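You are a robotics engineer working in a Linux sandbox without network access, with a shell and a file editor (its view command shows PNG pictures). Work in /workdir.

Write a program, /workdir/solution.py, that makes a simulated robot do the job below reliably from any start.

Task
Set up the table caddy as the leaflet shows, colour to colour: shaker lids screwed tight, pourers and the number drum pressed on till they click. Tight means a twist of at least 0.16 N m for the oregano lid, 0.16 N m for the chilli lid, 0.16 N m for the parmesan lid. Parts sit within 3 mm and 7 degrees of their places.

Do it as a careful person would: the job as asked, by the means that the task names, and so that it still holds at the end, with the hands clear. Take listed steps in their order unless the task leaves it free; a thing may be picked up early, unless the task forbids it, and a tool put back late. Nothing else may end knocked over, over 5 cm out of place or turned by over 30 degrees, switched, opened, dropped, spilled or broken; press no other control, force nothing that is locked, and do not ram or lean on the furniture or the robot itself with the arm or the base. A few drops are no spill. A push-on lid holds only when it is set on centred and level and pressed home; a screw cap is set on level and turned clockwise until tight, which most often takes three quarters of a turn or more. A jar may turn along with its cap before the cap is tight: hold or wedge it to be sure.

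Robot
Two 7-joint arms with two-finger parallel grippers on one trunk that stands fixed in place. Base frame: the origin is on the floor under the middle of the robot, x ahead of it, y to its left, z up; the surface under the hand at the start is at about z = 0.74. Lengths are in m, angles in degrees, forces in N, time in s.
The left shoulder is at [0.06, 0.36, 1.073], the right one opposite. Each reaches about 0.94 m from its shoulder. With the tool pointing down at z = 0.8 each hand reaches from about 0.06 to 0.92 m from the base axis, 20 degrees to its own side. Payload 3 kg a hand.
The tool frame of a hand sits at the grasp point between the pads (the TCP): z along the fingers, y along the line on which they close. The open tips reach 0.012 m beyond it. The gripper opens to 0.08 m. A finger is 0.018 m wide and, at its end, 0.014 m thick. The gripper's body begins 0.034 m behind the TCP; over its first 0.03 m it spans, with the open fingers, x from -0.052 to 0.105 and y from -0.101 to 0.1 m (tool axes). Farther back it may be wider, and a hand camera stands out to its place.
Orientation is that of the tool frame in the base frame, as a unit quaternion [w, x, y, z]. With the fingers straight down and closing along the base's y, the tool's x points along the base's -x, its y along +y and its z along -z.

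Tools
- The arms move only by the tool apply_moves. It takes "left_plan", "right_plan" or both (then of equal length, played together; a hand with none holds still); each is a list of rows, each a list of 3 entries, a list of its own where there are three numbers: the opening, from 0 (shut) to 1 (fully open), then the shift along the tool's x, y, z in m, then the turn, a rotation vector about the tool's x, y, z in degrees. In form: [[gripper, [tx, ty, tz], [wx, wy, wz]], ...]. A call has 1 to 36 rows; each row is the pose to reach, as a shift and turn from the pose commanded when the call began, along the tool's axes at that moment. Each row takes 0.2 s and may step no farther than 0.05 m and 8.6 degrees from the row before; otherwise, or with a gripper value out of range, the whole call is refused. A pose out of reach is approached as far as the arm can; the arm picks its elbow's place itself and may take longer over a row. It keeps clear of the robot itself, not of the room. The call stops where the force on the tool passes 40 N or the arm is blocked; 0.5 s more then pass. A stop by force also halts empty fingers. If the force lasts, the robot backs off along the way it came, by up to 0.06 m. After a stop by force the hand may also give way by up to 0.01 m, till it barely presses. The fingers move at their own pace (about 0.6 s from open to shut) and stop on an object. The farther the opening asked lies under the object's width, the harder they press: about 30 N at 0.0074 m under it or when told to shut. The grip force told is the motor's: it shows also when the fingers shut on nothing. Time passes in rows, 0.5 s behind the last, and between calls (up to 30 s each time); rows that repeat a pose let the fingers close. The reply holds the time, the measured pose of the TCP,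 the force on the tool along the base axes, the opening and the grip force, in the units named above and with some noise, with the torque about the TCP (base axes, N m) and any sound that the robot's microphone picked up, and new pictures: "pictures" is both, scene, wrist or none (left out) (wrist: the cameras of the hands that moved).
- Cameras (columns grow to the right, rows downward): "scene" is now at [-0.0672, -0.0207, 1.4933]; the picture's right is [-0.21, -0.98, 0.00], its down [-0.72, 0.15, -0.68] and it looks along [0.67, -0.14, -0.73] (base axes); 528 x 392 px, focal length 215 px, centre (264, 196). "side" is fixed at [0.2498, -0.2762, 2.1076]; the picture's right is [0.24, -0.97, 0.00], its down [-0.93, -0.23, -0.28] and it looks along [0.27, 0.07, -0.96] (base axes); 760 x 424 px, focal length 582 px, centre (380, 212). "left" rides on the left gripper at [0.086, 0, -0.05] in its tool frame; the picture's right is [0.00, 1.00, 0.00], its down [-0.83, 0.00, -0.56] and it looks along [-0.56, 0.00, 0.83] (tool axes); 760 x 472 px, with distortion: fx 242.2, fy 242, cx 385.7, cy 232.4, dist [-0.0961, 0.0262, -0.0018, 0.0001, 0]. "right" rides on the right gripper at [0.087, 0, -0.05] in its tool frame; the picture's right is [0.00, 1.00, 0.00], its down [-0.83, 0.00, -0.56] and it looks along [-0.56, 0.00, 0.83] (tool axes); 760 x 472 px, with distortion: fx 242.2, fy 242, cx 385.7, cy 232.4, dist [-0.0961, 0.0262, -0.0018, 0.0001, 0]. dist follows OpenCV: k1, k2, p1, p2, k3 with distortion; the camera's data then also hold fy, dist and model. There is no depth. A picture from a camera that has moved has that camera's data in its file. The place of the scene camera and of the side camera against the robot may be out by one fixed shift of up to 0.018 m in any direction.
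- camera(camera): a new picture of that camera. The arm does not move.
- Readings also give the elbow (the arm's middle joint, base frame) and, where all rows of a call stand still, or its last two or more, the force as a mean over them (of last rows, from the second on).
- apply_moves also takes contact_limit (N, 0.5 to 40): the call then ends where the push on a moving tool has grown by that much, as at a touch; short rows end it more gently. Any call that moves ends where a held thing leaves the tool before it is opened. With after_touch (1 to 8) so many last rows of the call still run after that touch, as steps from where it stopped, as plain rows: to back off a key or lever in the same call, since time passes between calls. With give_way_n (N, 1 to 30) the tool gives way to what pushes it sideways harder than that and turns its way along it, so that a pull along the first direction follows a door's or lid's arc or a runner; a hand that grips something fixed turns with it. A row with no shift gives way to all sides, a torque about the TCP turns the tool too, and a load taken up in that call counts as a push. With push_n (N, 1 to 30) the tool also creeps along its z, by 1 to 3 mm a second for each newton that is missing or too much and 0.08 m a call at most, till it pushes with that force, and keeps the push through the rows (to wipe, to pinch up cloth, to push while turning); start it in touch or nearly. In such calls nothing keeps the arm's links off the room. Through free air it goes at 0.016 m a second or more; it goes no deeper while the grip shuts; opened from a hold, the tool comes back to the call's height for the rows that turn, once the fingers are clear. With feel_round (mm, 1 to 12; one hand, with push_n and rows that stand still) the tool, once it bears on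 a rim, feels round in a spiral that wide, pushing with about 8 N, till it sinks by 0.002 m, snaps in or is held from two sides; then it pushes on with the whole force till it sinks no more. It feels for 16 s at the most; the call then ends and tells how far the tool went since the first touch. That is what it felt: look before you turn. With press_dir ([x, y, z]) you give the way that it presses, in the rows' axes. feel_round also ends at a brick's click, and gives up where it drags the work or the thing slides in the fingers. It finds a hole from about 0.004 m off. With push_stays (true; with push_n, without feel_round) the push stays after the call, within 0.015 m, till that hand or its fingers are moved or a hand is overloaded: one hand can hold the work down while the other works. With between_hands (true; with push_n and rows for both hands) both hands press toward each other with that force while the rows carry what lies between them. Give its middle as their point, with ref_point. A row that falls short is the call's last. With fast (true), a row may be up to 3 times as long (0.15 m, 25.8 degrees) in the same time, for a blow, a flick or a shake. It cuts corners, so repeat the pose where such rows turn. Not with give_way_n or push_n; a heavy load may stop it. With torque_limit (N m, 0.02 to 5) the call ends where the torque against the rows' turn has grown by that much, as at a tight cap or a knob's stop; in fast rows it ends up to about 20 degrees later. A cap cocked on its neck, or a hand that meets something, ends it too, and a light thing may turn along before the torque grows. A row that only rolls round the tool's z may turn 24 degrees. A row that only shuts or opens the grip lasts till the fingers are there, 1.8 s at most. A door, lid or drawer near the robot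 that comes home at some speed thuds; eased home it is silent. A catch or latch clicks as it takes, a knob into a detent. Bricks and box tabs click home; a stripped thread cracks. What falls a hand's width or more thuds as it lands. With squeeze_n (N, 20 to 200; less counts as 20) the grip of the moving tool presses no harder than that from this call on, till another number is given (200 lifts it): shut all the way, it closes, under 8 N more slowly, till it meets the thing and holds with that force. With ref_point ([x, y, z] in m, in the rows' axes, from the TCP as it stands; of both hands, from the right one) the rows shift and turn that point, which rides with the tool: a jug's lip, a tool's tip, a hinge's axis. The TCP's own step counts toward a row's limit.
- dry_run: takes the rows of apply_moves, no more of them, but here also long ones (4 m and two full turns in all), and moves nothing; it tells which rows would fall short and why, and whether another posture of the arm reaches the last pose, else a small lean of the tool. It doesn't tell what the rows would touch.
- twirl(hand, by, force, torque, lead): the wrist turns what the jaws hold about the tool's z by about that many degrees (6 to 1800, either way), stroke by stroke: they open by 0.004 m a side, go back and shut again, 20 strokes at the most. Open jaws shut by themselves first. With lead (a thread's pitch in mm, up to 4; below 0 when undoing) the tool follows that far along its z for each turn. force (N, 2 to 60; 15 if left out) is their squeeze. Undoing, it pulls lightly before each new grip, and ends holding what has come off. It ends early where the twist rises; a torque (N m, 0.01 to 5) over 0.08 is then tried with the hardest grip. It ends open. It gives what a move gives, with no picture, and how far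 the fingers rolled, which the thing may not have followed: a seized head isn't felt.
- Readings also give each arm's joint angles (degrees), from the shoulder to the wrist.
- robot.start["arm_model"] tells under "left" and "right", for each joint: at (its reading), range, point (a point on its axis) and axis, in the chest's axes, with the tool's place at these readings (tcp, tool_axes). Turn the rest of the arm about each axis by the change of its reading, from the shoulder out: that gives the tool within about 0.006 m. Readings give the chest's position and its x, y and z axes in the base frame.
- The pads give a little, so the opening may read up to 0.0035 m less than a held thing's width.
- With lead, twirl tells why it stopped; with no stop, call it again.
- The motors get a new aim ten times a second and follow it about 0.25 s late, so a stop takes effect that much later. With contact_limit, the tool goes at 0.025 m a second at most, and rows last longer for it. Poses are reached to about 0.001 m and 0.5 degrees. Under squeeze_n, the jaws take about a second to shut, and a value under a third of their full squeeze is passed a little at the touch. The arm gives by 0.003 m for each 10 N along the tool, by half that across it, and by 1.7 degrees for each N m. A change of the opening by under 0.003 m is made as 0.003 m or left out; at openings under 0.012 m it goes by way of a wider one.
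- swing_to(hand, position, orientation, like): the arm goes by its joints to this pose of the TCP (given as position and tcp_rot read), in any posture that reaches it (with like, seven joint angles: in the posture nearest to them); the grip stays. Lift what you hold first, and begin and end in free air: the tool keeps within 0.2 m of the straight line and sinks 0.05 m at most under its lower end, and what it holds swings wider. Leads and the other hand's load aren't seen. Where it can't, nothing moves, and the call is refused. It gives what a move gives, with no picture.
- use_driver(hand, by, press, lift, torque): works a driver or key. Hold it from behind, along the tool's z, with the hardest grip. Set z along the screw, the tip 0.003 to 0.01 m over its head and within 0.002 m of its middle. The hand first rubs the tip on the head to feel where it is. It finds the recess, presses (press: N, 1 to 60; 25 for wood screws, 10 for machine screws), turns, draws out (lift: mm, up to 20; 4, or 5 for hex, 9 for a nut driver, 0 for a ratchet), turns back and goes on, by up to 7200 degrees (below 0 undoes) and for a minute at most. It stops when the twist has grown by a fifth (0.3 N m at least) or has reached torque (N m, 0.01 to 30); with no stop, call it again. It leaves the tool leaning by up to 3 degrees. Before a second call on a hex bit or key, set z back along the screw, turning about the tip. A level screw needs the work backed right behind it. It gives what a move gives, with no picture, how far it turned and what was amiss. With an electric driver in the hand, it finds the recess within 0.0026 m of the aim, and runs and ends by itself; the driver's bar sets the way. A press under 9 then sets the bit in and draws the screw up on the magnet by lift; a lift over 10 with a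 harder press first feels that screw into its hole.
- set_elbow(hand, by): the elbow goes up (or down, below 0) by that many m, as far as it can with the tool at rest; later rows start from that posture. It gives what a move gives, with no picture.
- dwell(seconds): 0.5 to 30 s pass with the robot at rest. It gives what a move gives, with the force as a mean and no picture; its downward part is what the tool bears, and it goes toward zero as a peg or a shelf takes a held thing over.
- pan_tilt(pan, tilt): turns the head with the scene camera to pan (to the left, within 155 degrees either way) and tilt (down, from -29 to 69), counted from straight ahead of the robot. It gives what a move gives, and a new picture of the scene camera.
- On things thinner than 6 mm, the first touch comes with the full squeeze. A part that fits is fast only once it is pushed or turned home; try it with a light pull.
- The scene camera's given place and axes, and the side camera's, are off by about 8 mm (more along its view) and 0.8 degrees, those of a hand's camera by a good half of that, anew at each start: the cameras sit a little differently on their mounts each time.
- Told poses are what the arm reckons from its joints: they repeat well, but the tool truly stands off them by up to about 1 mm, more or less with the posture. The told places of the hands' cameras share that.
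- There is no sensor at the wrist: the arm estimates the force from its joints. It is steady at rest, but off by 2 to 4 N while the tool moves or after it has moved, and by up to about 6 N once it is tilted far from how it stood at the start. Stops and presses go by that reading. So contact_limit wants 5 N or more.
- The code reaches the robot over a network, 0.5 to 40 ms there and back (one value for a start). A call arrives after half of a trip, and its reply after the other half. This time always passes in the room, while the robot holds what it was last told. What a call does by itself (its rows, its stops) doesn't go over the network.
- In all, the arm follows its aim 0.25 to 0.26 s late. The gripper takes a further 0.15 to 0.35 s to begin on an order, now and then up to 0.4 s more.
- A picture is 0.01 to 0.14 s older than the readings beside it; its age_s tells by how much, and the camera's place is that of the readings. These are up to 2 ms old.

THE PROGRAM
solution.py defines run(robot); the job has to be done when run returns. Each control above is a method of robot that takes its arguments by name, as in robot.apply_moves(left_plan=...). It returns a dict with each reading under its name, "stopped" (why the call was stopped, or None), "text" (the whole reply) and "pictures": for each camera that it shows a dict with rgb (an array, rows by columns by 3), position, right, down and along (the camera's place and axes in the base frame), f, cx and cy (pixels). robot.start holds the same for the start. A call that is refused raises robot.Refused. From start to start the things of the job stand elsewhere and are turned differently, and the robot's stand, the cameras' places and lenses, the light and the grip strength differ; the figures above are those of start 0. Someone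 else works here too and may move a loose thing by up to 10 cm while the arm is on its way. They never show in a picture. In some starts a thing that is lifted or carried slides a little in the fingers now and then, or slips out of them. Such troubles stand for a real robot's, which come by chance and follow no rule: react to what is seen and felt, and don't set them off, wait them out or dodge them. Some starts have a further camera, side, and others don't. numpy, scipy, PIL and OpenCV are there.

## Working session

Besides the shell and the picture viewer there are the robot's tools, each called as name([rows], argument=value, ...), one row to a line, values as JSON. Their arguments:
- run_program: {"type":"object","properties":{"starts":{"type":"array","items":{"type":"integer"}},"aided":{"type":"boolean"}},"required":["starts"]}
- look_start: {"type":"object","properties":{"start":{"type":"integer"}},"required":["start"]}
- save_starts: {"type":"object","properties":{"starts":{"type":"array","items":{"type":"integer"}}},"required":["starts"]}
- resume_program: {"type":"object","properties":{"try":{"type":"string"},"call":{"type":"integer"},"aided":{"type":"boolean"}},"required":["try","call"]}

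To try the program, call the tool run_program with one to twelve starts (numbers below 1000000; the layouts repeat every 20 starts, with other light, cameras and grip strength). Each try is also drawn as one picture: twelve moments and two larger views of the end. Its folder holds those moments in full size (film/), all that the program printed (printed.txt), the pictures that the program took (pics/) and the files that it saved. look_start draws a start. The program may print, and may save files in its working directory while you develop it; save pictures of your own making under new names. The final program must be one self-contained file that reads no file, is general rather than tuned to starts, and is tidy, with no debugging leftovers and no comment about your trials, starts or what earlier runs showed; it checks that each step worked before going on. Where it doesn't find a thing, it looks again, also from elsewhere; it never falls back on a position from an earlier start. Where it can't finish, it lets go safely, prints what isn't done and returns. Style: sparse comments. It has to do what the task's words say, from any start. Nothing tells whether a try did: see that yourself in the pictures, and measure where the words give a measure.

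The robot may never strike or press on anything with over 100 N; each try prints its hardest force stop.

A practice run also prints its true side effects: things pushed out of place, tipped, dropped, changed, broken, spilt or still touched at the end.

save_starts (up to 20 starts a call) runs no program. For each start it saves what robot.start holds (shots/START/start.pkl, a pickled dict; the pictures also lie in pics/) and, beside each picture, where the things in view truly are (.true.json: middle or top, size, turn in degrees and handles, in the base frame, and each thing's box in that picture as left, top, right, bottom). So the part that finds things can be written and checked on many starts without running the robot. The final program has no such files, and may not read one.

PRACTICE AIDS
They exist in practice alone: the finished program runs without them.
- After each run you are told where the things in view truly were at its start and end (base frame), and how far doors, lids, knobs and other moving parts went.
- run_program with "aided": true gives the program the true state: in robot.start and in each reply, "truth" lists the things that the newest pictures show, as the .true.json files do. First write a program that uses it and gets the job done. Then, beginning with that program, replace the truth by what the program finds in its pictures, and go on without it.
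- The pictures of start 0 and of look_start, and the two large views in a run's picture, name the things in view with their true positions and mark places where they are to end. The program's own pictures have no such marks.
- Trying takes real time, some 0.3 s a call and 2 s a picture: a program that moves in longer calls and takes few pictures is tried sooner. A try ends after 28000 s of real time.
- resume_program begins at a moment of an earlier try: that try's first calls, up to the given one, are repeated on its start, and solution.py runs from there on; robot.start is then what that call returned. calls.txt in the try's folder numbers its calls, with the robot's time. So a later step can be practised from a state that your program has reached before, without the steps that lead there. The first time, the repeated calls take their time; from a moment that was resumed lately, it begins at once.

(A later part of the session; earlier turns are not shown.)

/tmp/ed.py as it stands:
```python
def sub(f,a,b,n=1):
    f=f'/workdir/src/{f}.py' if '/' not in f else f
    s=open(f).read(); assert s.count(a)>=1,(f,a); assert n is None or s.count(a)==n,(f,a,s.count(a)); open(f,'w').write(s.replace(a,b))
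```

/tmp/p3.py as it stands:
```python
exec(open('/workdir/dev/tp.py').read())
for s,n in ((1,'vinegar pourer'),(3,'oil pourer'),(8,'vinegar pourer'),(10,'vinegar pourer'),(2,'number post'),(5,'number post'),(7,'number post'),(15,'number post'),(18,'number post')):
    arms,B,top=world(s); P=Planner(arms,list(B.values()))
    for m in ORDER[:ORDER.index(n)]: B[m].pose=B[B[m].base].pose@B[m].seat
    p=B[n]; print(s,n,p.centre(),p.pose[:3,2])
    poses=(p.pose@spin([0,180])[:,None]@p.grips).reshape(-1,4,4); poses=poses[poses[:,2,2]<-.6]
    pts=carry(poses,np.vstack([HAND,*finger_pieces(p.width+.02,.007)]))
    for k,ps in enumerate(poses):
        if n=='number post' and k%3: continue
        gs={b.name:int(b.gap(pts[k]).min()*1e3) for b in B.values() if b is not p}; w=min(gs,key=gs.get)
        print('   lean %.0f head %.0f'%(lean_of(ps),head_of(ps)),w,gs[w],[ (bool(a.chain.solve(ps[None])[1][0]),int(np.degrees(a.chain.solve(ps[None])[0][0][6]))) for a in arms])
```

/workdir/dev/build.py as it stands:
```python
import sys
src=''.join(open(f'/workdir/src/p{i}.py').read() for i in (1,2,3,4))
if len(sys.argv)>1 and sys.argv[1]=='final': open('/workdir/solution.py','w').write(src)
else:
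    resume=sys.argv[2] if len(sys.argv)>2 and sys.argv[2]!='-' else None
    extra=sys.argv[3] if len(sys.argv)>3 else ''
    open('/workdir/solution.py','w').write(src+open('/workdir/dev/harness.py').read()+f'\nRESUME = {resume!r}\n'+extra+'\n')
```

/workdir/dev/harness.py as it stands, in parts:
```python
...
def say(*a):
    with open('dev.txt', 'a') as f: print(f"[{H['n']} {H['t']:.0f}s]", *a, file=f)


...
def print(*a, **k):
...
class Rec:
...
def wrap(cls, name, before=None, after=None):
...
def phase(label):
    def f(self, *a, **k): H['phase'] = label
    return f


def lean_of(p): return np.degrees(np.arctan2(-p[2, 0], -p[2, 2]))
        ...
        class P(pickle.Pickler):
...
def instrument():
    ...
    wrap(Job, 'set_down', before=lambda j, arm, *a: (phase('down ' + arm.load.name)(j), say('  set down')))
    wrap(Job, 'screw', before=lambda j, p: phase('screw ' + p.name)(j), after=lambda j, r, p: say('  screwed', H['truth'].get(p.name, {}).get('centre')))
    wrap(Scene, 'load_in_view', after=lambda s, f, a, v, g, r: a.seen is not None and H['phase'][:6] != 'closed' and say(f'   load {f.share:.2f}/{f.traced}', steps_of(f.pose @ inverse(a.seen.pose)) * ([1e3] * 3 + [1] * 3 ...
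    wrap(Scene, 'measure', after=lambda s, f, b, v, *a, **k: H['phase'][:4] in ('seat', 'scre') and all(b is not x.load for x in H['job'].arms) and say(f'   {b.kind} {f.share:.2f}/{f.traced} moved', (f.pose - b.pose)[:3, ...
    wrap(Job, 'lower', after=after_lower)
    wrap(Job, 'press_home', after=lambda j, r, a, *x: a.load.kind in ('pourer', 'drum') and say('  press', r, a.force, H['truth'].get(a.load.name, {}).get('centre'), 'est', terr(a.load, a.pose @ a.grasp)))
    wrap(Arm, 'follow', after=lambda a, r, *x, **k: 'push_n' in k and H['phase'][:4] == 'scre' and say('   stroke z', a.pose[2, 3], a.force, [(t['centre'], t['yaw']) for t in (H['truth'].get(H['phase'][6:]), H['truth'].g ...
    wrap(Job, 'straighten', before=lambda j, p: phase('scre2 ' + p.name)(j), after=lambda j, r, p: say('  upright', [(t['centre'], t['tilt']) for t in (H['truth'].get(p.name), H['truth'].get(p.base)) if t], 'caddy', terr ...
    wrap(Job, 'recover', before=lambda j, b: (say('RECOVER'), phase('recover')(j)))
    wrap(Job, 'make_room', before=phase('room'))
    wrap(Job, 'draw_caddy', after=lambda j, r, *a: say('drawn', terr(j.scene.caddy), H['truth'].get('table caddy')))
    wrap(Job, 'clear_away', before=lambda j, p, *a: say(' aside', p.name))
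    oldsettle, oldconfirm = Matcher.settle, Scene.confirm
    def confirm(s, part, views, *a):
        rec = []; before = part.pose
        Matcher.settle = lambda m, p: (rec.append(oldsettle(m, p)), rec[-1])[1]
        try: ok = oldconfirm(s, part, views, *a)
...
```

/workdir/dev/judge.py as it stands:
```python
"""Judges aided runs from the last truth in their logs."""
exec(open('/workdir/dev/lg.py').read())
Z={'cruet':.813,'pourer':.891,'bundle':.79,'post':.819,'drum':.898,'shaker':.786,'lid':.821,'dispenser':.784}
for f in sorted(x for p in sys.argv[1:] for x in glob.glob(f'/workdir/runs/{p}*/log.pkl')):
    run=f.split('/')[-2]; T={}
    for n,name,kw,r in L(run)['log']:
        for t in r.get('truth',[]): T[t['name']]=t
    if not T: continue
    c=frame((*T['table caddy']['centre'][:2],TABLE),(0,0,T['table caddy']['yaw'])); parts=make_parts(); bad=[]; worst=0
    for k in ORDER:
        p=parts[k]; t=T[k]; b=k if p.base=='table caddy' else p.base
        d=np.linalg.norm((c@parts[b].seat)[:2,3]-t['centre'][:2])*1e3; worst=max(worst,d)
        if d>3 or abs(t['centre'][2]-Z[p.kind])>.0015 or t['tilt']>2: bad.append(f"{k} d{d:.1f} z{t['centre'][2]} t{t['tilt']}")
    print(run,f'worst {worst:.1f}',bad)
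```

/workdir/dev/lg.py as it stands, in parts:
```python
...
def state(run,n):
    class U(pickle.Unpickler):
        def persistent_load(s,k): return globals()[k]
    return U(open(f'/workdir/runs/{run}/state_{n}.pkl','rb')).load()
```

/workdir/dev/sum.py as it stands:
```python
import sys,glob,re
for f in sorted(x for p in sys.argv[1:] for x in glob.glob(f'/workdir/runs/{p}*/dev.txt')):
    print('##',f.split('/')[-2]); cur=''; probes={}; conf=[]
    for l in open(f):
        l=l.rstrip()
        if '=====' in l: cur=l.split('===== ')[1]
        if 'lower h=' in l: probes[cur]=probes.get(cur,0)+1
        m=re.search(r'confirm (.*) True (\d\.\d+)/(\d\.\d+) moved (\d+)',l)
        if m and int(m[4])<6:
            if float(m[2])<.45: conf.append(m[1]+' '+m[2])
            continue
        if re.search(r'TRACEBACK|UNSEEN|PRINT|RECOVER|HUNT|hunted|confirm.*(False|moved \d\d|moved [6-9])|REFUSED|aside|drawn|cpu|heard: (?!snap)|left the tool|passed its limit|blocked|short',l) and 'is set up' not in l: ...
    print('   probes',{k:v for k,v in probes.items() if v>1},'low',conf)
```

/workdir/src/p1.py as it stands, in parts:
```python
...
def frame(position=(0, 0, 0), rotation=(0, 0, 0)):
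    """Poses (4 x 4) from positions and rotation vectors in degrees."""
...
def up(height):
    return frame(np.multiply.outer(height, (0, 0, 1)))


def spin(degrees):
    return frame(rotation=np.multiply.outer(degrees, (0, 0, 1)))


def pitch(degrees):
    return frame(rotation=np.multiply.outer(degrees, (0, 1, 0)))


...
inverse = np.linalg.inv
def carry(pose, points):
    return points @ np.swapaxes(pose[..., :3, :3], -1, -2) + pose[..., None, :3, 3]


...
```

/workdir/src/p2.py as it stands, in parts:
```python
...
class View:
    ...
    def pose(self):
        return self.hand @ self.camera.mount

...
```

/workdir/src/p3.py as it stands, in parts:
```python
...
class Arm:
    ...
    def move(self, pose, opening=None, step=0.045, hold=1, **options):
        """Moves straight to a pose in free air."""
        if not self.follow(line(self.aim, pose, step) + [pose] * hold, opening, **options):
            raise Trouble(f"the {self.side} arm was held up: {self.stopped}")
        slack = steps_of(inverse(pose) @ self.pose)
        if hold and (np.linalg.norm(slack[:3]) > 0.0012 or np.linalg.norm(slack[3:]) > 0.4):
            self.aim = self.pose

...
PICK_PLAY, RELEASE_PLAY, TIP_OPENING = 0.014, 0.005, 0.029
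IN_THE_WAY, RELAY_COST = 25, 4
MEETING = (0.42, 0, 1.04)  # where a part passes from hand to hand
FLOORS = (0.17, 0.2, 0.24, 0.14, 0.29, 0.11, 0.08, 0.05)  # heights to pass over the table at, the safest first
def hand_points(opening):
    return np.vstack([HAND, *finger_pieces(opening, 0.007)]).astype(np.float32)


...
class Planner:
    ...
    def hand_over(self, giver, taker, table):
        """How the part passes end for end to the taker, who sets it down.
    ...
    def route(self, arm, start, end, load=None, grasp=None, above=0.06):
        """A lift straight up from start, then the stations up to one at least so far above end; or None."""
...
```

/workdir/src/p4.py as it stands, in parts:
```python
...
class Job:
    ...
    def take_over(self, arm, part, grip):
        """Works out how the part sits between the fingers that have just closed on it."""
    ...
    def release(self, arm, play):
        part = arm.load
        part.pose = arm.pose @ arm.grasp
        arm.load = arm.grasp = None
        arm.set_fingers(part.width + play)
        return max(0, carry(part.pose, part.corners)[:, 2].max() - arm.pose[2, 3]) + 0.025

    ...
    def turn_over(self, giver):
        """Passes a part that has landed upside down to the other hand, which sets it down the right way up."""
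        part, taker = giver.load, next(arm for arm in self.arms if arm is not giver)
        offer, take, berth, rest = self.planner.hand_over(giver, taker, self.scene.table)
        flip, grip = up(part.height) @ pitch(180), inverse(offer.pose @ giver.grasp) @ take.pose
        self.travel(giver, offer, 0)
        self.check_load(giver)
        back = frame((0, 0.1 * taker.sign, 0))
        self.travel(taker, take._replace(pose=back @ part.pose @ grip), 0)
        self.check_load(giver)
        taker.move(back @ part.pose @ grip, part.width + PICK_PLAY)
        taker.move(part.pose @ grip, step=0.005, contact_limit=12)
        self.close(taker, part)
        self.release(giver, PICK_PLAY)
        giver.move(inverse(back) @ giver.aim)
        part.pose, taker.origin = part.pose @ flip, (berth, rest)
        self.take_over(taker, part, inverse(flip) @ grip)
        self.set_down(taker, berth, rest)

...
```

```bash
cd /workdir && cat > /tmp/e4.py <<'E'
exec(open('/tmp/ed.py').read())
sub('p4','''        self.release(giver, PICK_PLAY)
        giver.move(inverse(back) @ giver.aim)
        part.pose, taker.origin = part.pose @ flip, (berth, rest)
        self.take_over(taker, part, inverse(flip) @ grip)
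''','''        self.release(giver, PICK_PLAY)
        part.pose, taker.origin = part.pose @ flip, (berth, rest)
        self.take_over(taker, part, inverse(flip) @ grip)
        giver.move(inverse(back) @ giver.aim)
''')
sub('/workdir/dev/harness.py','''    wrap(Job, 'recover',''','''    wrap(Job, 'turn_over', before=lambda j, a: (say('TURN OVER'), phase('turn')(j)), after=lambda j, r, a: say(' turned over'))
    wrap(Planner, 'detour', after=lambda p, r, *a: say('DETOUR', bool(r)))
    wrap(Job, 'recover',''')
sub('/workdir/dev/sum.py',"TRACEBACK|","TRACEBACK|TURN OVER|DETOUR|")
E
python3 /tmp/e4.py; cat > /tmp/t3.py <<'E'
exec(open('/workdir/dev/lg.py').read())
j=state('026_start56',412); P=j.planner
for name in ('chilli lid','number drum'):
  part=j.scene.parts[name]
  for giver,taker in (j.arms,j.arms[::-1]):
    for g in part.grips[:8]:
        giver.load=part; giver.grasp=inverse(spin(37)@g.pose); t=time.time()
        o,k,b,rest=P.hand_over(giver,taker,j.scene.table)
        back=frame((0,.1*taker.sign,0))
        r1=P.route(giver,giver.rest,o,part,giver.grasp,0); old=part.pose; part.pose=o.pose@giver.grasp
        r2=P.route(taker,taker.rest,k._replace(pose=back@k.pose),above=0)
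        part.pose=part.pose@up(part.height)@pitch(180)
        r3=P.route(taker,k,b,part,inverse(k.pose)@part.pose); r4=P.route(giver,o._replace(pose=inverse(back)@o.pose),giver.rest,above=0); part.pose=old
        a=carry(o.pose,hand_points(part.width+PICK_PLAY)); c=carry(k.pose,hand_points(part.width+PICK_PLAY))
        print(name,giver.side,round(lean_of(g.pose)),np.degrees(o.joints).round(),np.degrees(k.joints).round(),rest[:2,3],[r and (round(r[0],2),len(r[1])) for r in (r1,r2,r3,r4)],'gap',np.linalg.norm(a[:,None]-c,axis=2).min().round(3),round(time.time()-t,1))
E
python3 /tmp/t3.py
```

```text
chilli lid right -40 [ 33.  -5.  -5. 137.  66.  64. -88.] [ 99.  -6. -72. 148. 110.  71. -31.] [ 0.49 -0.28] [(np.float64(0.0), 1), (np.float64(0.0), 1), (np.float64(0.0), 1), (np.float64(0.0), 1)] gap 0.017 0.3
chilli lid right -30 [ 33.  -6.  -7. 141.  77.  65. -96.] [ 99.  -6. -72. 148. 110.  71. -31.] [ 0.49 -0.28] [(np.float64(0.0), 1), (np.float64(0.0), 1), (np.float64(0.0), 1), (np.float64(0.0), 1)] gap 0.023 0.2
chilli lid right -20 [  34.   -6.   -9.  144.   89.   67. -105.] [ 99.  -6. -72. 148. 110.  71. -31.] [ 0.49 -0.28] [(np.float64(0.0), 1), (np.float64(0.0), 1), (np.float64(0.0), 1), (np.float64(0.0), 1)] gap 0.027 0.3
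chilli lid right -10 [119. -11. -97. 144.  94.  74. -58.] [ 49.  -2. -23. 149. 112.  75.  30.] [ 0.49 -0.28] [(np.float64(0.0), 1), (np.float64(0.0), 1), (np.float64(0.0), 1), (np.float64(0.0), 1)] gap 0.028 0.3
chilli lid right 0 [100. -11. -76. 149. 106.  68. -32.] [ 40.  -2. -14. 149. 112.  76.  60.] [ 0.49 -0.28] [(np.float64(0.0), 1), (np.float64(0.0), 1), (np.float64(0.0), 1), (np.float64(0.0), 1)] gap 0.029 0.2
chilli lid right 10 [ 36.  -5. -11. 147. 100.  71.  68.] [ 99.  -6. -72. 148. 110.  71. -31.] [ 0.49 -0.28] [(np.float64(0.0), 1), (np.float64(0.0), 1), (np.float64(0.0), 1), (np.float64(0.0), 1)] gap 0.028 0.2
chilli lid right 18 [ 35.  -6.  -9. 145.  91.  67.  74.] [ 99.  -6. -72. 148. 110.  71. -31.] [ 0.49 -0.28] [(np.float64(0.0), 1), (np.float64(0.0), 1), (np.float64(0.0), 1), (np.float64(0.0), 1)] gap 0.027 0.2
chilli lid right 25 [  52.   17.  -33.  145.  115.  116. -172.] [ 31.  -2.  -5. 149. 112.  76. -75.] [ 0.49 -0.28] [(np.float64(0.0), 1), (np.float64(0.0), 1), (np.float64(0.0), 1), (np.float64(0.0), 1)] gap 0.026 0.2
chilli lid left -40 [ 33.  -5.  -5. 137.  66.  64. -88.] [ 99.  -6. -73. 148. 110.  71. -31.] [ 0.63 -0.36] [(np.float64(0.0), 1), (np.float64(0.0), 1), (np.float64(0.0), 1), (np.float64(0.0), 1)] gap 0.017 0.2
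chilli lid left -30 [ 33.  -6.  -7. 141.  77.  65. -96.] [ 99.  -6. -73. 148. 110.  71. -31.] [ 0.63 -0.36] [(np.float64(0.0), 1), (np.float64(0.0), 1), (np.float64(0.0), 1), (np.float64(0.0), 1)] gap 0.023 0.2
chilli lid left -20 [  34.   -6.   -9.  144.   89.   67. -105.] [ 99.  -6. -73. 148. 110.  71. -31.] [ 0.63 -0.36] [(np.float64(0.0), 1), (np.float64(0.0), 1), (np.float64(0.0), 1), (np.float64(0.0), 1)] gap 0.027 0.2
chilli lid left -10 [119. -21. -96. 144.  91.  68. -45.] [  44.   -2.  -18.  149.  112.   75. -135.] [ 0.63 -0.36] [(np.float64(0.0), 1), (np.float64(0.0), 1), (np.float64(0.0), 1), (np.float64(0.0), 1)] gap 0.028 0.2
chilli lid left 0 [100. -11. -75. 149. 106.  68. -32.] [  40.   -2.  -14.  149.  112.   76. -120.] [ 0.63 -0.36] [(np.float64(0.0), 1), (np.float64(0.0), 1), (np.float64(0.0), 1), (np.float64(0.0), 1)] gap 0.029 0.2
chilli lid left 10 [ 36.  -5. -11. 147. 100.  71.  68.] [ 99.  -6. -73. 148. 110.  71. -31.] [ 0.63 -0.36] [(np.float64(0.0), 1), (np.float64(0.0), 1), (np.float64(0.0), 1), (np.float64(0.0), 1)] gap 0.028 0.2
chilli lid left 18 [ 35.  -6.  -9. 145.  91.  67.  74.] [ 99.  -6. -73. 148. 110.  71. -31.] [ 0.63 -0.36] [(np.float64(0.0), 1), (np.float64(0.0), 1), (np.float64(0.0), 1), (np.float64(0.0), 1)] gap 0.027 0.2
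chilli lid left 25 [  52.   17.  -33.  145.  115.  116. -172.] [ 31.  -2.  -5. 149. 112.  76. -75.] [ 0.63 -0.36] [(np.float64(0.0), 1), (np.float64(0.0), 1), (np.float64(0.0), 1), (np.float64(0.0), 1)] gap 0.026 0.2
number drum right -30 [ 32.  -6.  -7. 142.  77.  65. -97.] [ 97.  -3. -69. 147. 113.  73. -31.] [ 0.49 -0.26] [(np.float64(0.0), 1), (np.float64(0.0), 1), (np.float64(0.0), 1), (np.float64(0.0), 1)] gap 0.02 0.2
number drum right -20 [  33.   -6.   -9.  145.   88.   67. -105.] [ 97.  -3. -69. 147. 113.  73. -31.] [ 0.49 -0.26] [(np.float64(0.0), 1), (np.float64(0.0), 1), (np.float64(0.0), 1), (np.float64(0.0), 1)] gap 0.025 0.2
number drum right -10 [113. -20. -92. 145.  88.  67. -58.] [ 50.  -1. -22. 148. 114.  75.  30.] [ 0.49 -0.26] [(np.float64(0.0), 1), (np.float64(0.0), 1), (np.float64(0.0), 1), (np.float64(0.0), 1)] gap 0.026 0.2
number drum right 0 [ 98. -13. -75. 150. 104.  67. -32.] [ 41.  -1. -14. 148. 114.  75.  60.] [ 0.49 -0.26] [(np.float64(0.0), 1), (np.float64(0.0), 1), (np.float64(0.0), 1), (np.float64(0.0), 1)] gap 0.027 0.2
number drum right 10 [ 34.  -5. -12. 148.  98.  71.  68.] [ 97.  -3. -69. 147. 113.  73. -31.] [ 0.49 -0.26] [(np.float64(0.0), 1), (np.float64(0.0), 1), (np.float64(0.0), 1), (np.float64(0.0), 1)] gap 0.026 0.2
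number drum right 20 [ 33.  -6.  -9. 145.  88.  67.  75.] [ 97.  -3. -69. 147. 113.  73. -31.] [ 0.49 -0.26] [(np.float64(0.0), 1), (np.float64(0.0), 1), (np.float64(0.0), 1), (np.float64(0.0), 1)] gap 0.025 0.2
number drum right 30 [  51.   21.  -34.  144.  116.  124. -173.] [ 33.  -1.  -5. 148. 114.  75. -75.] [ 0.49 -0.26] [(np.float64(0.0), 1), (np.float64(0.0), 1), (np.float64(0.0), 1), (np.float64(0.01), 1)] gap 0.02 0.2
number drum right 45 [  51.   34.  -32.  138.  122.  145. -174.] [ 33.  -1.  -5. 148. 114.  75. -75.] [ 0.49 -0.26] [(np.float64(0.0), 1), (np.float64(0.0), 1), (np.float64(0.0), 1), (np.float64(0.03), 1)] gap 0.007 0.2
number drum left -30 [ 32.  -6.  -7. 142.  77.  65. -97.] [ 98.  -3. -70. 147. 113.  73. -31.] [ 0.49 -0.26] [(np.float64(0.0), 1), (np.float64(0.0), 1), (np.float64(0.0), 1), (np.float64(0.0), 1)] gap 0.02 0.2
number drum left -20 [  33.   -6.   -9.  145.   88.   67. -105.] [ 98.  -3. -70. 147. 113.  73. -31.] [ 0.49 -0.26] [(np.float64(0.0), 1), (np.float64(0.0), 1), (np.float64(0.0), 1), (np.float64(0.0), 1)] gap 0.025 0.2
number drum left -10 [116. -23. -94. 145.  89.  67. -44.] [  45.   -1.  -18.  148.  114.   75. -135.] [ 0.49 -0.26] [(np.float64(0.0), 1), (np.float64(0.0), 1), (np.float64(0.0), 1), (np.float64(0.0), 1)] gap 0.026 0.2
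number drum left 0 [ 97. -13. -74. 150. 104.  67. -32.] [  42.   -1.  -14.  148.  114.   75. -120.] [ 0.49 -0.26] [(np.float64(0.0), 1), (np.float64(0.0), 1), (np.float64(0.0), 1), (np.float64(0.0), 1)] gap 0.027 0.2
number drum left 10 [ 34.  -5. -12. 148.  98.  71.  68.] [ 98.  -3. -70. 147. 113.  73. -31.] [ 0.49 -0.26] [(np.float64(0.0), 1), (np.float64(0.0), 1), (np.float64(0.0), 1), (np.float64(0.0), 1)] gap 0.026 0.2
number drum left 20 [ 33.  -6.  -9. 145.  88.  67.  75.] [ 98.  -3. -70. 147. 113.  73. -31.] [ 0.49 -0.26] [(np.float64(0.0), 1), (np.float64(0.0), 1), (np.float64(0.0), 1), (np.float64(0.0), 1)] gap 0.025 0.2
number drum left 30 [  51.   21.  -34.  144.  116.  124. -173.] [ 33.  -1.  -5. 148. 114.  75. -75.] [ 0.49 -0.26] [(np.float64(0.0), 1), (np.float64(0.0), 1), (np.float64(0.0), 1), (np.float64(0.0), 1)] gap 0.02 0.2
number drum left 45 [  51.   34.  -32.  138.  122.  145. -174.] [ 33.  -1.  -5. 148. 114.  75. -75.] [ 0.49 -0.26] [(np.float64(0.0), 1), (np.float64(0.0), 1), (np.float64(0.0), 1), (np.float64(0.02), 1)] gap 0.007 0.2
```

```bash
cd /workdir && sed -i 's/^MEETING = (0.42, 0, 1.04)/MEETING = (0.46, 0, 1.04)/' src/p3.py && python3 dev/build.py dev /workdir/runs/026_start56/state_412.pkl '
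_restore = restore
def restore(path, robot):
    job = _restore(path, robot); job.scene.parts["chilli lid"].dropped = True; return job
'
```

```text
(no output)
```

resume_program(try="026_start56", call=412, aided=true)

```text
start 56: the program ran to its end; ended at 1163 s after 475 calls; force stops 0; side effects: none; picture: runs/027_start56/film.png
truly, at the start (base frame, m): table caddy middle [0.717, -0.052, 0.753], turned 87.0 degrees; oil cruet middle [0.765, 0.168, 0.805], turned 102.0 degrees; vinegar cruet middle [0.865, -0.235, 0.805], turned 57.0 degrees; oregano shaker middle [0.61, 0.207, 0.778], turned 109.0 degrees; chilli shaker middle [0.717, 0.244, 0.778], turned 110.0 degrees; parmesan shaker middle [0.612, 0.132, 0.778], turned -152.0 degrees; toothpick dispenser middle [0.782, -0.328, 0.776], turned -168.0 degrees; napkin bundle middle [0.608, -0.325, 0.782], turned -91.0 degrees; number post middle [0.56, -0.007, 0.75], turned 59.0 degrees; oil pourer middle [0.79, 0.271, 0.755], turned 78.0 degrees; vinegar pourer middle [0.732, -0.256, 0.755], turned -50.0 degrees; oregano lid middle [0.541, -0.139, 0.748], turned -175.0 degrees; chilli lid middle [0.615, -0.463, 0.748], turned -26.0 degrees; parmesan lid middle [0.515, 0.209, 0.748], turned -39.0 degrees; number drum middle [0.629, 0.346, 0.76], turned -2.0 degrees
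truly, at the end (base frame, m): table caddy middle [0.679, -0.051, 0.753], turned 63.0 degrees; oil cruet middle [0.592, -0.116, 0.813], turned 75.0 degrees; vinegar cruet middle [0.681, 0.059, 0.813], turned 82.0 degrees; oregano shaker middle [0.677, -0.16, 0.786], turned 84.0 degrees; chilli shaker middle [0.706, -0.101, 0.786], turned 95.0 degrees; parmesan shaker middle [0.737, -0.043, 0.786], turned -43.0 degrees; toothpick dispenser middle [0.767, 0.015, 0.784], turned -136.0 degrees; napkin bundle middle [0.629, -0.025, 0.79], turned -117.0 degrees; number post middle [0.674, -0.048, 0.819], turned -117.0 degrees; oil pourer middle [0.592, -0.116, 0.891], turned 52.0 degrees; vinegar pourer middle [0.681, 0.059, 0.891], turned -60.0 degrees; oregano lid middle [0.677, -0.16, 0.821], turned -8.0 degrees; chilli lid middle [0.706, -0.101, 0.821], turned -154.0 degrees; parmesan lid middle [0.737, -0.043, 0.821], turned 98.0 degrees; number drum middle [0.674, -0.048, 0.898], turned -19.0 degrees
chilli lid: it won't go in
toothpick dispenser: the right arm was held up: stopped in row 4 (right hand): the held thing left the tool; the commanded pose is now the measured one
The caddy is set up.
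```

```bash
cd /workdir && python3 dev/sum.py 027; grep -n "TURN OVER" -A32 runs/027_start56/dev.txt | cut -c1-200; python3 dev/depths.py 027; python3 dev/judge.py 027
```

```text
## 027_start56
   [501 626s] TURN OVER
   [520 660s] PRINT chilli lid: it won't go in
   [520 660s] RECOVER
   [525 670s] HUNT chilli lid
   [529 674s]  hunted [-0.2  0.5  0. ] tilt 0.0/0
   [831 1091s]    > apply_moves stopped in row 4 (right hand): the held thing left the tool; the commanded pose is now the measured one
   [831 1091s] PRINT toothpick dispenser: the right arm was held up: stopped in row 4 (right hand): the held thing left the tool; the commanded pose is now the measured one
   [831 1091s] RECOVER
   [835 1095s] HUNT toothpick dispenser
   [839 1100s]  hunted [ 2.  -0.9  0. ] tilt 0.0/0
   [887 1163s] cpu 9
   probes {'chilli lid': 21, 'oregano lid': 15, 'toothpick dispenser': 2} low []
85:[501 626s] TURN OVER
86-[504 634s]    load 0.69/55 [ 0.5 -0.   0.3 -0.  -2.   0. ] [-0.2  0.1 -0.8] tilt 89.7/90
87-[506 637s]    load 0.71/55 [ 0.4 -0.   0.3  0.  -1.9 -0. ] [-0.1  0.1 -0.8] tilt 90.0/90
88-[511 647s]   closed w=0.0435 [-0.2  0.1 -0.8] tilt 90.3/90
89-[512 647s]   grasp [-0.1 -0.1 -0.3] tilt 89.9/90 seen 0.65/55 [-2.   0.   0.3  0.   1.8  0. ]
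90-[513 648s]   set down
91-[516 655s]    load 0.84/55 [-0.1  0.   0.1 -0.   0.2  0. ] [ 0.5  0.4 -0.4] tilt 0.2/0
92-[518 658s]   lower h=-0.7 stop dev [ 0.7 -0.1] F [0.5 0.5 1.9] true off x -205.0 y -137.5 z 0.748 tilt 0
93-[520 660s]  turned over
94-[520 660s] PRINT chilli lid: it won't go in
95-[520 660s] RECOVER
96-[525 670s] HUNT chilli lid
97-[529 674s]  hunted [-0.2  0.5  0. ] tilt 0.0/0
98-[529 674s] ===== chilli lid
99-[529 674s]  pick chilli lid right cost 2.2 lean 25>25 head 130>123
100-[531 677s]    confirm chilli lid True 0.73/0.73 moved 1 [-0.8 -0.4  0. ] tilt 0.0/0
101-[534 679s]    confirm chilli lid True 0.57/0.57 moved 0 [-1.2 -0.4  0. ] tilt 0.0/0
102-[537 683s]   closed w=0.0435 [-0.8 -0.4  0. ] tilt 0.0/0
103-[538 683s]   grasp [-0.8 -0.2  0.1] tilt 0.2/0 seen 0.55/53 [ 0.3  0.1 -0.6  0.  -0.1  0. ]
104-[541 687s]    load 0.45/53 [-0.   0.   0.1  0.   0.9  0. ] [-0.4 -0.3  0.1] tilt 0.2/0
105-[541 687s]    caddy 0.89/95 moved [ 0.1  0.1 -0.1] [-0.6 -0.9  0.2] tilt 0.0/0
106-[543 688s]    load 0.58/53 [ 0.2  0.  -0.1  0.   0.2  0. ] [-0.  -0.5  0.3] tilt 0.1/0
107-[543 688s]    caddy 0.91/155 moved [-0.1 -0.1  0.1] [-0.7 -1.   0.2] tilt 0.0/0
108-[543 688s]    shaker 0.58/185 moved [ 0.1 -0.1  0. ] [-1.  -1.6  0.2] tilt 0.0/0
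109-[545 691s]   lower h=-0.2 stop dev [0.3 0.3] F [1.2 1.3 1.6] true off x 0.0 y 0.0 z 0.825 tilt 0
110-[552 698s]    caddy 0.82/57 moved [ 0.4 -0.2 -0.1] [-0.3 -1.2  0.1] tilt 0.0/0
111-[552 698s]    caddy 0.85/55 moved [ 0.9 -0.6 -0.1] [ 0.1 -1.6  0.1] tilt 0.0/0
112-[552 698s]    lid 0.49/85 moved [-0.1 -0.8  0. ] [-0.7 -1.6  0.1] tilt 0.0/0
113-[555 704s]    stroke z 0.8474 [-7.   0.4 30.9] [([0.702, -0.104, 0.824], -11.0), ([0.702, -0.104, 0.786], 120.0)]
114-[559 712s]    stroke z 0.8469 [-9.1  1.8 28.4] [([0.703, -0.104, 0.824], -74.0), ([0.702, -0.104, 0.786], 119.0)]
115-[563 719s]    stroke z 0.8464 [-5.4  2.4 28.7] [([0.702, -0.104, 0.823], -137.0), ([0.702, -0.104, 0.786], 119.0)]
116-[567 727s]    stroke z 0.8458 [-6.5  2.2 28.8] [([0.702, -0.104, 0.823], 160.0), ([0.702, -0.104, 0.786], 118.0)]
117-[571 735s]    stroke z 0.8456 [-6.5  2.5 28.9] [([0.703, -0.104, 0.822], 97.0), ([0.703, -0.104, 0.786], 118.0)]
027_start56 lean  30 x 65 n11 T 653 max 5.0 last 4.9 res first -0.0 early -0.1 late 0.4 q6 49 q7 -157..-103
027_start56 lean  20 x 40 n19 T 759 max 5.0 last 4.6 res first 0.0 early -0.3 late 0.1 q6 60 q7 -145..-104
027_start56 lean -40 x 90 n 8 T 628 max 4.4 last 3.9 res first -0.1 early 0.1 late -0.4 q6 30 q7 25..63
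027_start56 worst 1.4 []
```

View /workdir/runs/027_start56/film.png

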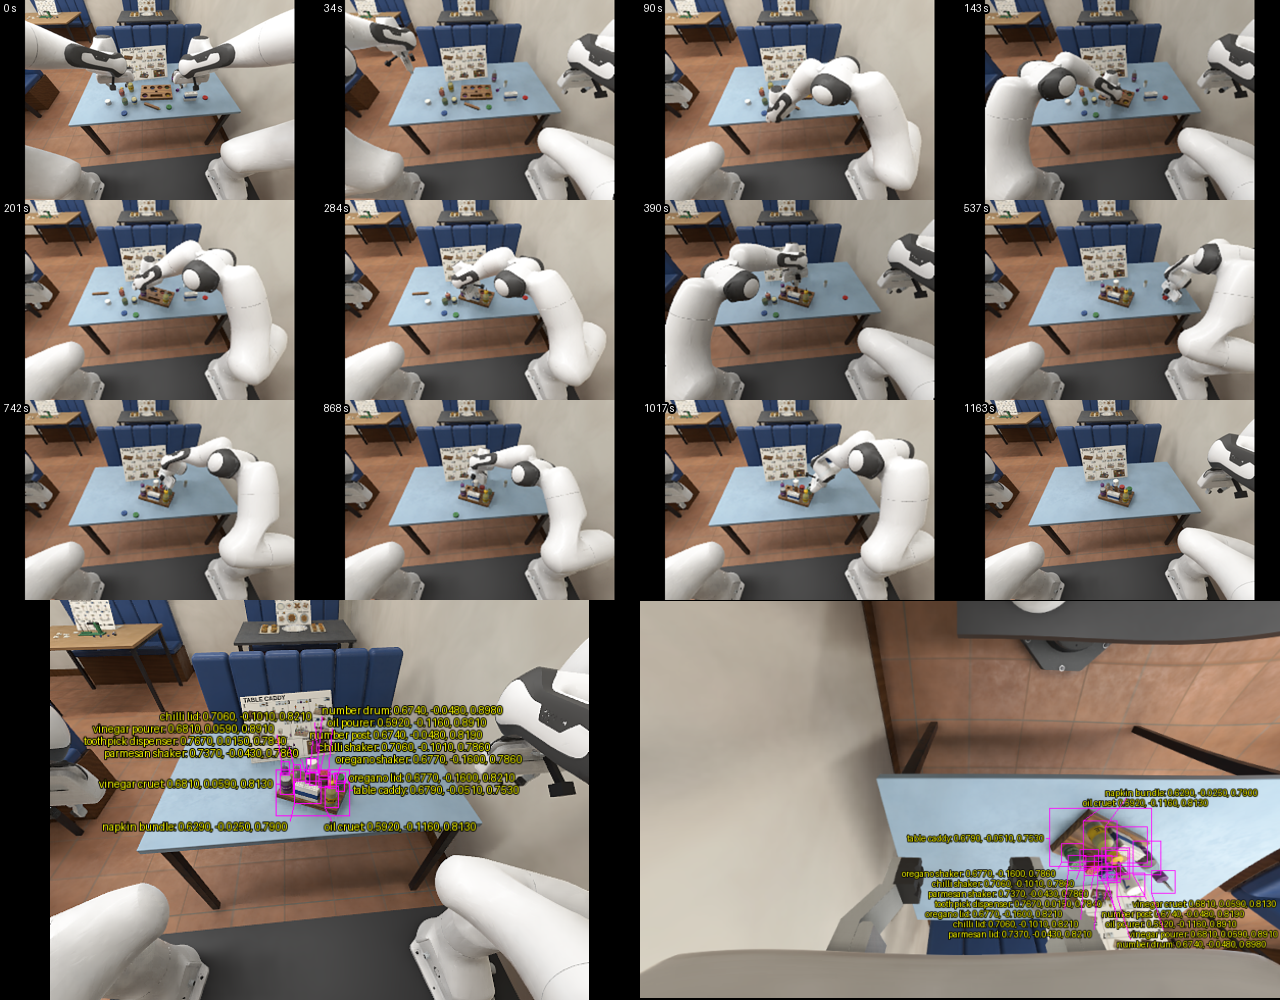

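```bash
cd /workdir && grep -n "===== oregano lid" -A75 runs/027_start56/dev.txt | cut -c1-170 | grep -v "stroke z" | head -80
```

```text
169:[705 941s] ===== oregano lid
170-[705 941s]  pick oregano lid right cost 0.5 lean 10>10 head 120>93
171-[707 943s]    confirm oregano lid True 0.78/0.78 moved 1 [-0.4 -1.5 -0. ] tilt 0.0/0
172-[710 946s]    confirm oregano lid True 0.58/0.58 moved 1 [-1.  -0.4 -0. ] tilt 0.0/0
173-[713 950s]   closed w=0.0438 [ 0.1 -0.6 -0. ] tilt 0.0/0
174-[714 950s]   grasp [ 0.  -0.7 -0. ] tilt 0.1/0 seen 0.62/55 [-0.4  0.1  0.1  0.   1.6 -0. ]
175-[717 953s]    load 0.35/55 [ 0.3  0.1 -0.2  0.   0.6  0. ] [-0.3 -0.7 -0. ] tilt 0.3/0
176-[717 953s]    load 0.35/55 [ 0.3  0.1 -0.2  0.   0.6  0. ] [-0.3 -0.7 -0. ] tilt 0.3/0
177-[717 953s]    caddy 0.08/13 moved [0. 0. 0.] [-3.6 -2.4  0.1] tilt 0.0/0
178-[719 955s]    load 0.53/55 [ 0.3  0.1 -0.4 -0.   0.5 -0. ] [ 0.3 -0.6  0.3] tilt 0.3/0
179-[719 955s]    caddy 0.21/29 moved [0. 0. 0.] [-3.6 -2.4  0.1] tilt 0.0/0
180-[719 955s]    shaker 0.15/172 moved [-0.  0.  0.] [-4.2 -2.5  0.1] tilt 0.0/0
181-[721 957s]   lower h=6.7 stop dev [0.9 0.5] F [-0.4  1.2  3.4] true off x 1.8 y 4.1 z 0.832 tilt 0
182-[723 958s]    load 0.51/55 [ 0.5  0.1 -0.4  0.   0.2  0. ] [-0.2 -0.4 -0.8] tilt 0.2/0
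183-[723 958s]    caddy 0.09/11 moved [0. 0. 0.] [-3.6 -2.4  0.1] tilt 0.0/0
184-[723 958s]    shaker 0.11/94 moved [0. 0. 0.] [-4.2 -2.5  0.1] tilt 0.0/0
185-[725 960s]   lower h=6.5 stop dev [0.2 0. ] F [-0.5  1.4  0.6] true off x -0.2 y 4.0 z 0.832 tilt 0
186-[727 961s]    load 0.55/55 [ 0.4  0.1 -0.5  0.   0.2  0. ] [ 0.5 -0.9 -0.5] tilt 0.2/0
187-[727 961s]    caddy 0.09/11 moved [0. 0. 0.] [-3.6 -2.4  0.1] tilt 0.0/0
188-[727 961s]    shaker 0.12/98 moved [0. 0. 0.] [-4.2 -2.5  0.1] tilt 0.0/0
189-[729 964s]   lower h=6.8 stop dev [0.4 0.5] F [-1.2  0.2  1.4] true off x 2.8 y 4.1 z 0.832 tilt 1
190-[731 964s]    load 0.49/55 [ 0.6  0.1 -0.6  0.   0.   0. ] [ 0.2 -0.6  0.1] tilt 0.1/1
191-[731 964s]    load 0.49/55 [ 0.6  0.1 -0.6  0.  -0.   0. ] [ 0.2 -0.6  0.1] tilt 0.1/1
192-[731 964s]    caddy 0.00/11 moved [ 0. -0. -0.] [-3.6 -2.4  0.1] tilt 0.0/0
193-[731 964s]    shaker 0.11/94 moved [-0.  0.  0.] [-4.2 -2.5  0.1] tilt 0.0/0
194-[733 967s]   lower h=6.3 stop dev [0.7 0.7] F [-0.3  0.8  0.5] true off x -0.1 y 3.0 z 0.832 tilt 1
195-[735 968s]    load 0.53/55 [ 0.4  0.1 -0.5 -0.  -0.1 -0. ] [-0.4 -0.1 -0.6] tilt 0.2/1
196-[735 968s]    caddy 0.00/11 moved [ 0. -0. -0.] [-3.6 -2.4  0.1] tilt 0.0/0
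197-[735 968s]    shaker 0.15/101 moved [0. 0. 0.] [-4.2 -2.5  0.1] tilt 0.0/0
198-[737 970s]   lower h=6.6 stop dev [ 0.3 -0. ] F [-0.7  2.   0.5] true off x 0.8 y 5.0 z 0.832 tilt 0
199-[739 971s]    load 0.51/55 [ 0.4  0.1 -0.5  0.   0.  -0. ] [ 0.  -0.5 -0.6] tilt 0.3/0
200-[739 971s]    caddy 0.00/11 moved [ 0. -0. -0.] [-3.6 -2.4  0.1] tilt 0.0/0
201-[739 971s]    shaker 0.09/95 moved [-0.  0.  0.] [-4.2 -2.5  0.1] tilt 0.0/0
202-[741 973s]   lower h=6.1 stop dev [0.4 0.7] F [0.3 0.3 0. ] true off x 1.9 y 3.1 z 0.831 tilt 2
203-[743 974s]    load 0.45/55 [ 0.5  0.1 -0.6 -0.  -0.5 -0. ] [ 0.1 -0.2 -0.2] tilt 0.3/1
204-[743 974s]    load 0.45/55 [ 0.5  0.1 -0.6 -0.  -0.5 -0. ] [ 0.1 -0.2 -0.2] tilt 0.3/1
205-[743 974s]    caddy 0.00/10 moved [0. 0. 0.] [-3.6 -2.4  0.1] tilt 0.0/0
206-[743 974s]    shaker 0.08/98 moved [ 0. -0.  0.] [-4.2 -2.5  0.1] tilt 0.0/0
207-[745 976s]   lower h=6.4 stop dev [-0.   1.3] F [-0.3  1.   1.1] true off x 0.8 y 5.0 z 0.832 tilt 1
208-[747 977s]    load 0.45/55 [ 0.3  0.1 -0.5  0.  -0.   0. ] [ 0.4 -0.9 -0.4] tilt 0.3/1
209-[747 977s]    load 0.45/55 [ 0.3  0.1 -0.5  0.   0.   0. ] [ 0.4 -0.9 -0.4] tilt 0.3/1
210-[747 977s]    caddy 0.00/11 moved [ 0. -0. -0.] [-3.6 -2.4  0.1] tilt 0.0/0
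211-[747 977s]    shaker 0.08/96 moved [-0.  0.  0.] [-4.2 -2.5  0.1] tilt 0.0/0
212-[749 980s]   lower h=6.1 stop dev [0.6 0.1] F [-0.5  1.3  0.3] true off x -0.2 y 5.0 z 0.832 tilt 0
213-[751 981s]    load 0.46/54 [ 0.   0.1 -0.6 -0.   0.  -0. ] [-0.5 -1.  -0.2] tilt 0.4/0
214-[751 981s]    load 0.48/54 [-0.   0.1 -0.6 -0.  -0.  -0. ] [-0.5 -1.  -0.2] tilt 0.4/0
215-[751 981s]    caddy 0.00/11 moved [ 0. -0. -0.] [-3.6 -2.4  0.1] tilt 0.0/0
216-[751 981s]    shaker 0.17/98 moved [0. 0. 0.] [-4.2 -2.5  0.1] tilt 0.0/0
217-[753 983s]   lower h=5.5 stop dev [0.6 0.3] F [-0.8  0.6  0.4] true off x -1.1 y 3.0 z 0.831 tilt 2
218-[755 984s]    load 0.43/54 [-0.3  0.1 -0.4  0.   0.9  0. ] [-0.3 -0.7 -0.8] tilt 0.3/2
219-[755 984s]    load 0.41/54 [-0.4  0.1 -0.4  0.   0.8  0. ] [-0.3 -0.7 -0.8] tilt 0.3/2
220-[755 984s]    caddy 0.00/11 moved [ 0. -0. -0.] [-3.6 -2.4  0.1] tilt 0.0/0
221-[755 984s]    shaker 0.14/101 moved [0. 0. 0.] [-4.2 -2.5  0.1] tilt 0.0/0
222-[757 986s]   lower h=6.1 stop dev [0.5 0.5] F [-0.2  0.5  1. ] true off x 3.8 y 5.2 z 0.832 tilt 1
223-[759 987s]    load 0.41/54 [ 0.3  0.1 -0.8  0.  -0.5  0. ] [-0.1 -0.1 -0.6] tilt 0.1/1
224-[759 987s]    load 0.41/54 [ 0.3  0.1 -0.8  0.  -0.5  0. ] [-0.1 -0.1 -0.6] tilt 0.1/1
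225-[759 987s]    caddy 0.00/11 moved [ 0. -0. -0.] [-3.6 -2.4  0.1] tilt 0.0/0
226-[759 987s]    shaker 0.12/93 moved [-0.  0.  0.] [-4.2 -2.5  0.1] tilt 0.0/0
227-[761 990s]   lower h=5.6 stop dev [0.4 0.9] F [-0.2  0.6  0.5] true off x 2.9 y 2.1 z 0.831 tilt 4
228-[763 991s]    load 0.25/55 [ 0.2  0.   0.2  0.  -0.   0. ] [ 0.3 -0.2 -0.5] tilt 0.1/4
229-[763 991s]    load 0.27/55 [ 0.7  0.  -0.6 -0.  -1.4 -0. ] [ 0.3 -0.2 -0.5] tilt 0.1/4
230-[763 991s]    caddy 0.00/10 moved [ 0. -0. -0.] [-3.6 -2.4  0.1] tilt 0.0/0
231-[763 991s]    shaker 0.13/94 moved [-0. -0.  0.] [-4.2 -2.5  0.1] tilt 0.0/0
232-[765 993s]   lower h=5.8 stop dev [1.  0.5] F [-0.5  1.1  0.2] true off x -1.1 y 3.0 z 0.832 tilt 1
233-[767 994s]    load 0.41/54 [-0.1  0.1 -0.8  0.   0.1  0. ] [-0.3 -1.1 -0.7] tilt 0.1/1
234-[767 994s]    load 0.43/54 [-0.1  0.1 -0.8  0.   0.1  0. ] [-0.3 -1.1 -0.7] tilt 0.1/1
235-[767 994s]    caddy 0.00/11 moved [ 0.  0. -0.] [-3.6 -2.4  0.1] tilt 0.0/0
236-[767 994s]    shaker 0.14/101 moved [0. 0. 0.] [-4.2 -2.5  0.1] tilt 0.0/0
237-[769 996s]   lower h=5.7 stop dev [0.9 0.4] F [-0.2  1.1  0.9] true off x 3.9 y 3.2 z 0.832 tilt 2
238-[771 997s]    load 0.37/54 [ 0.1  0.1 -1.   0.  -0.8  0. ] [-0.3 -0.7 -1. ] tilt 0.2/2
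239-[771 997s]    load 0.37/54 [ 0.1  0.1 -1.   0.  -0.8 -0. ] [-0.3 -0.7 -1. ] tilt 0.2/2
240-[771 997s]    caddy 0.00/10 moved [ 0. -0. -0.] [-3.6 -2.4  0.1] tilt 0.0/0
241-[771 997s]    shaker 0.11/95 moved [-0.  0.  0.] [-4.2 -2.5  0.1] tilt 0.0/0
242-[773 999s]   lower h=5.5 stop dev [0.6 0.3] F [-0.5  0.9  1.8] true off x 1.7 y 6.1 z 0.832 tilt 1
243-[775 1000s]    load 0.43/54 [-0.3  0.1 -0.9  0.  -0.2 -0. ] [-0.2 -0.1 -0.4] tilt 0.1/1
244-[775 1000s]    load 0.41/54 [-0.3  0.1 -0.9  0.  -0.2  0. ] [-0.2 -0.1 -0.4] tilt 0.1/1
```

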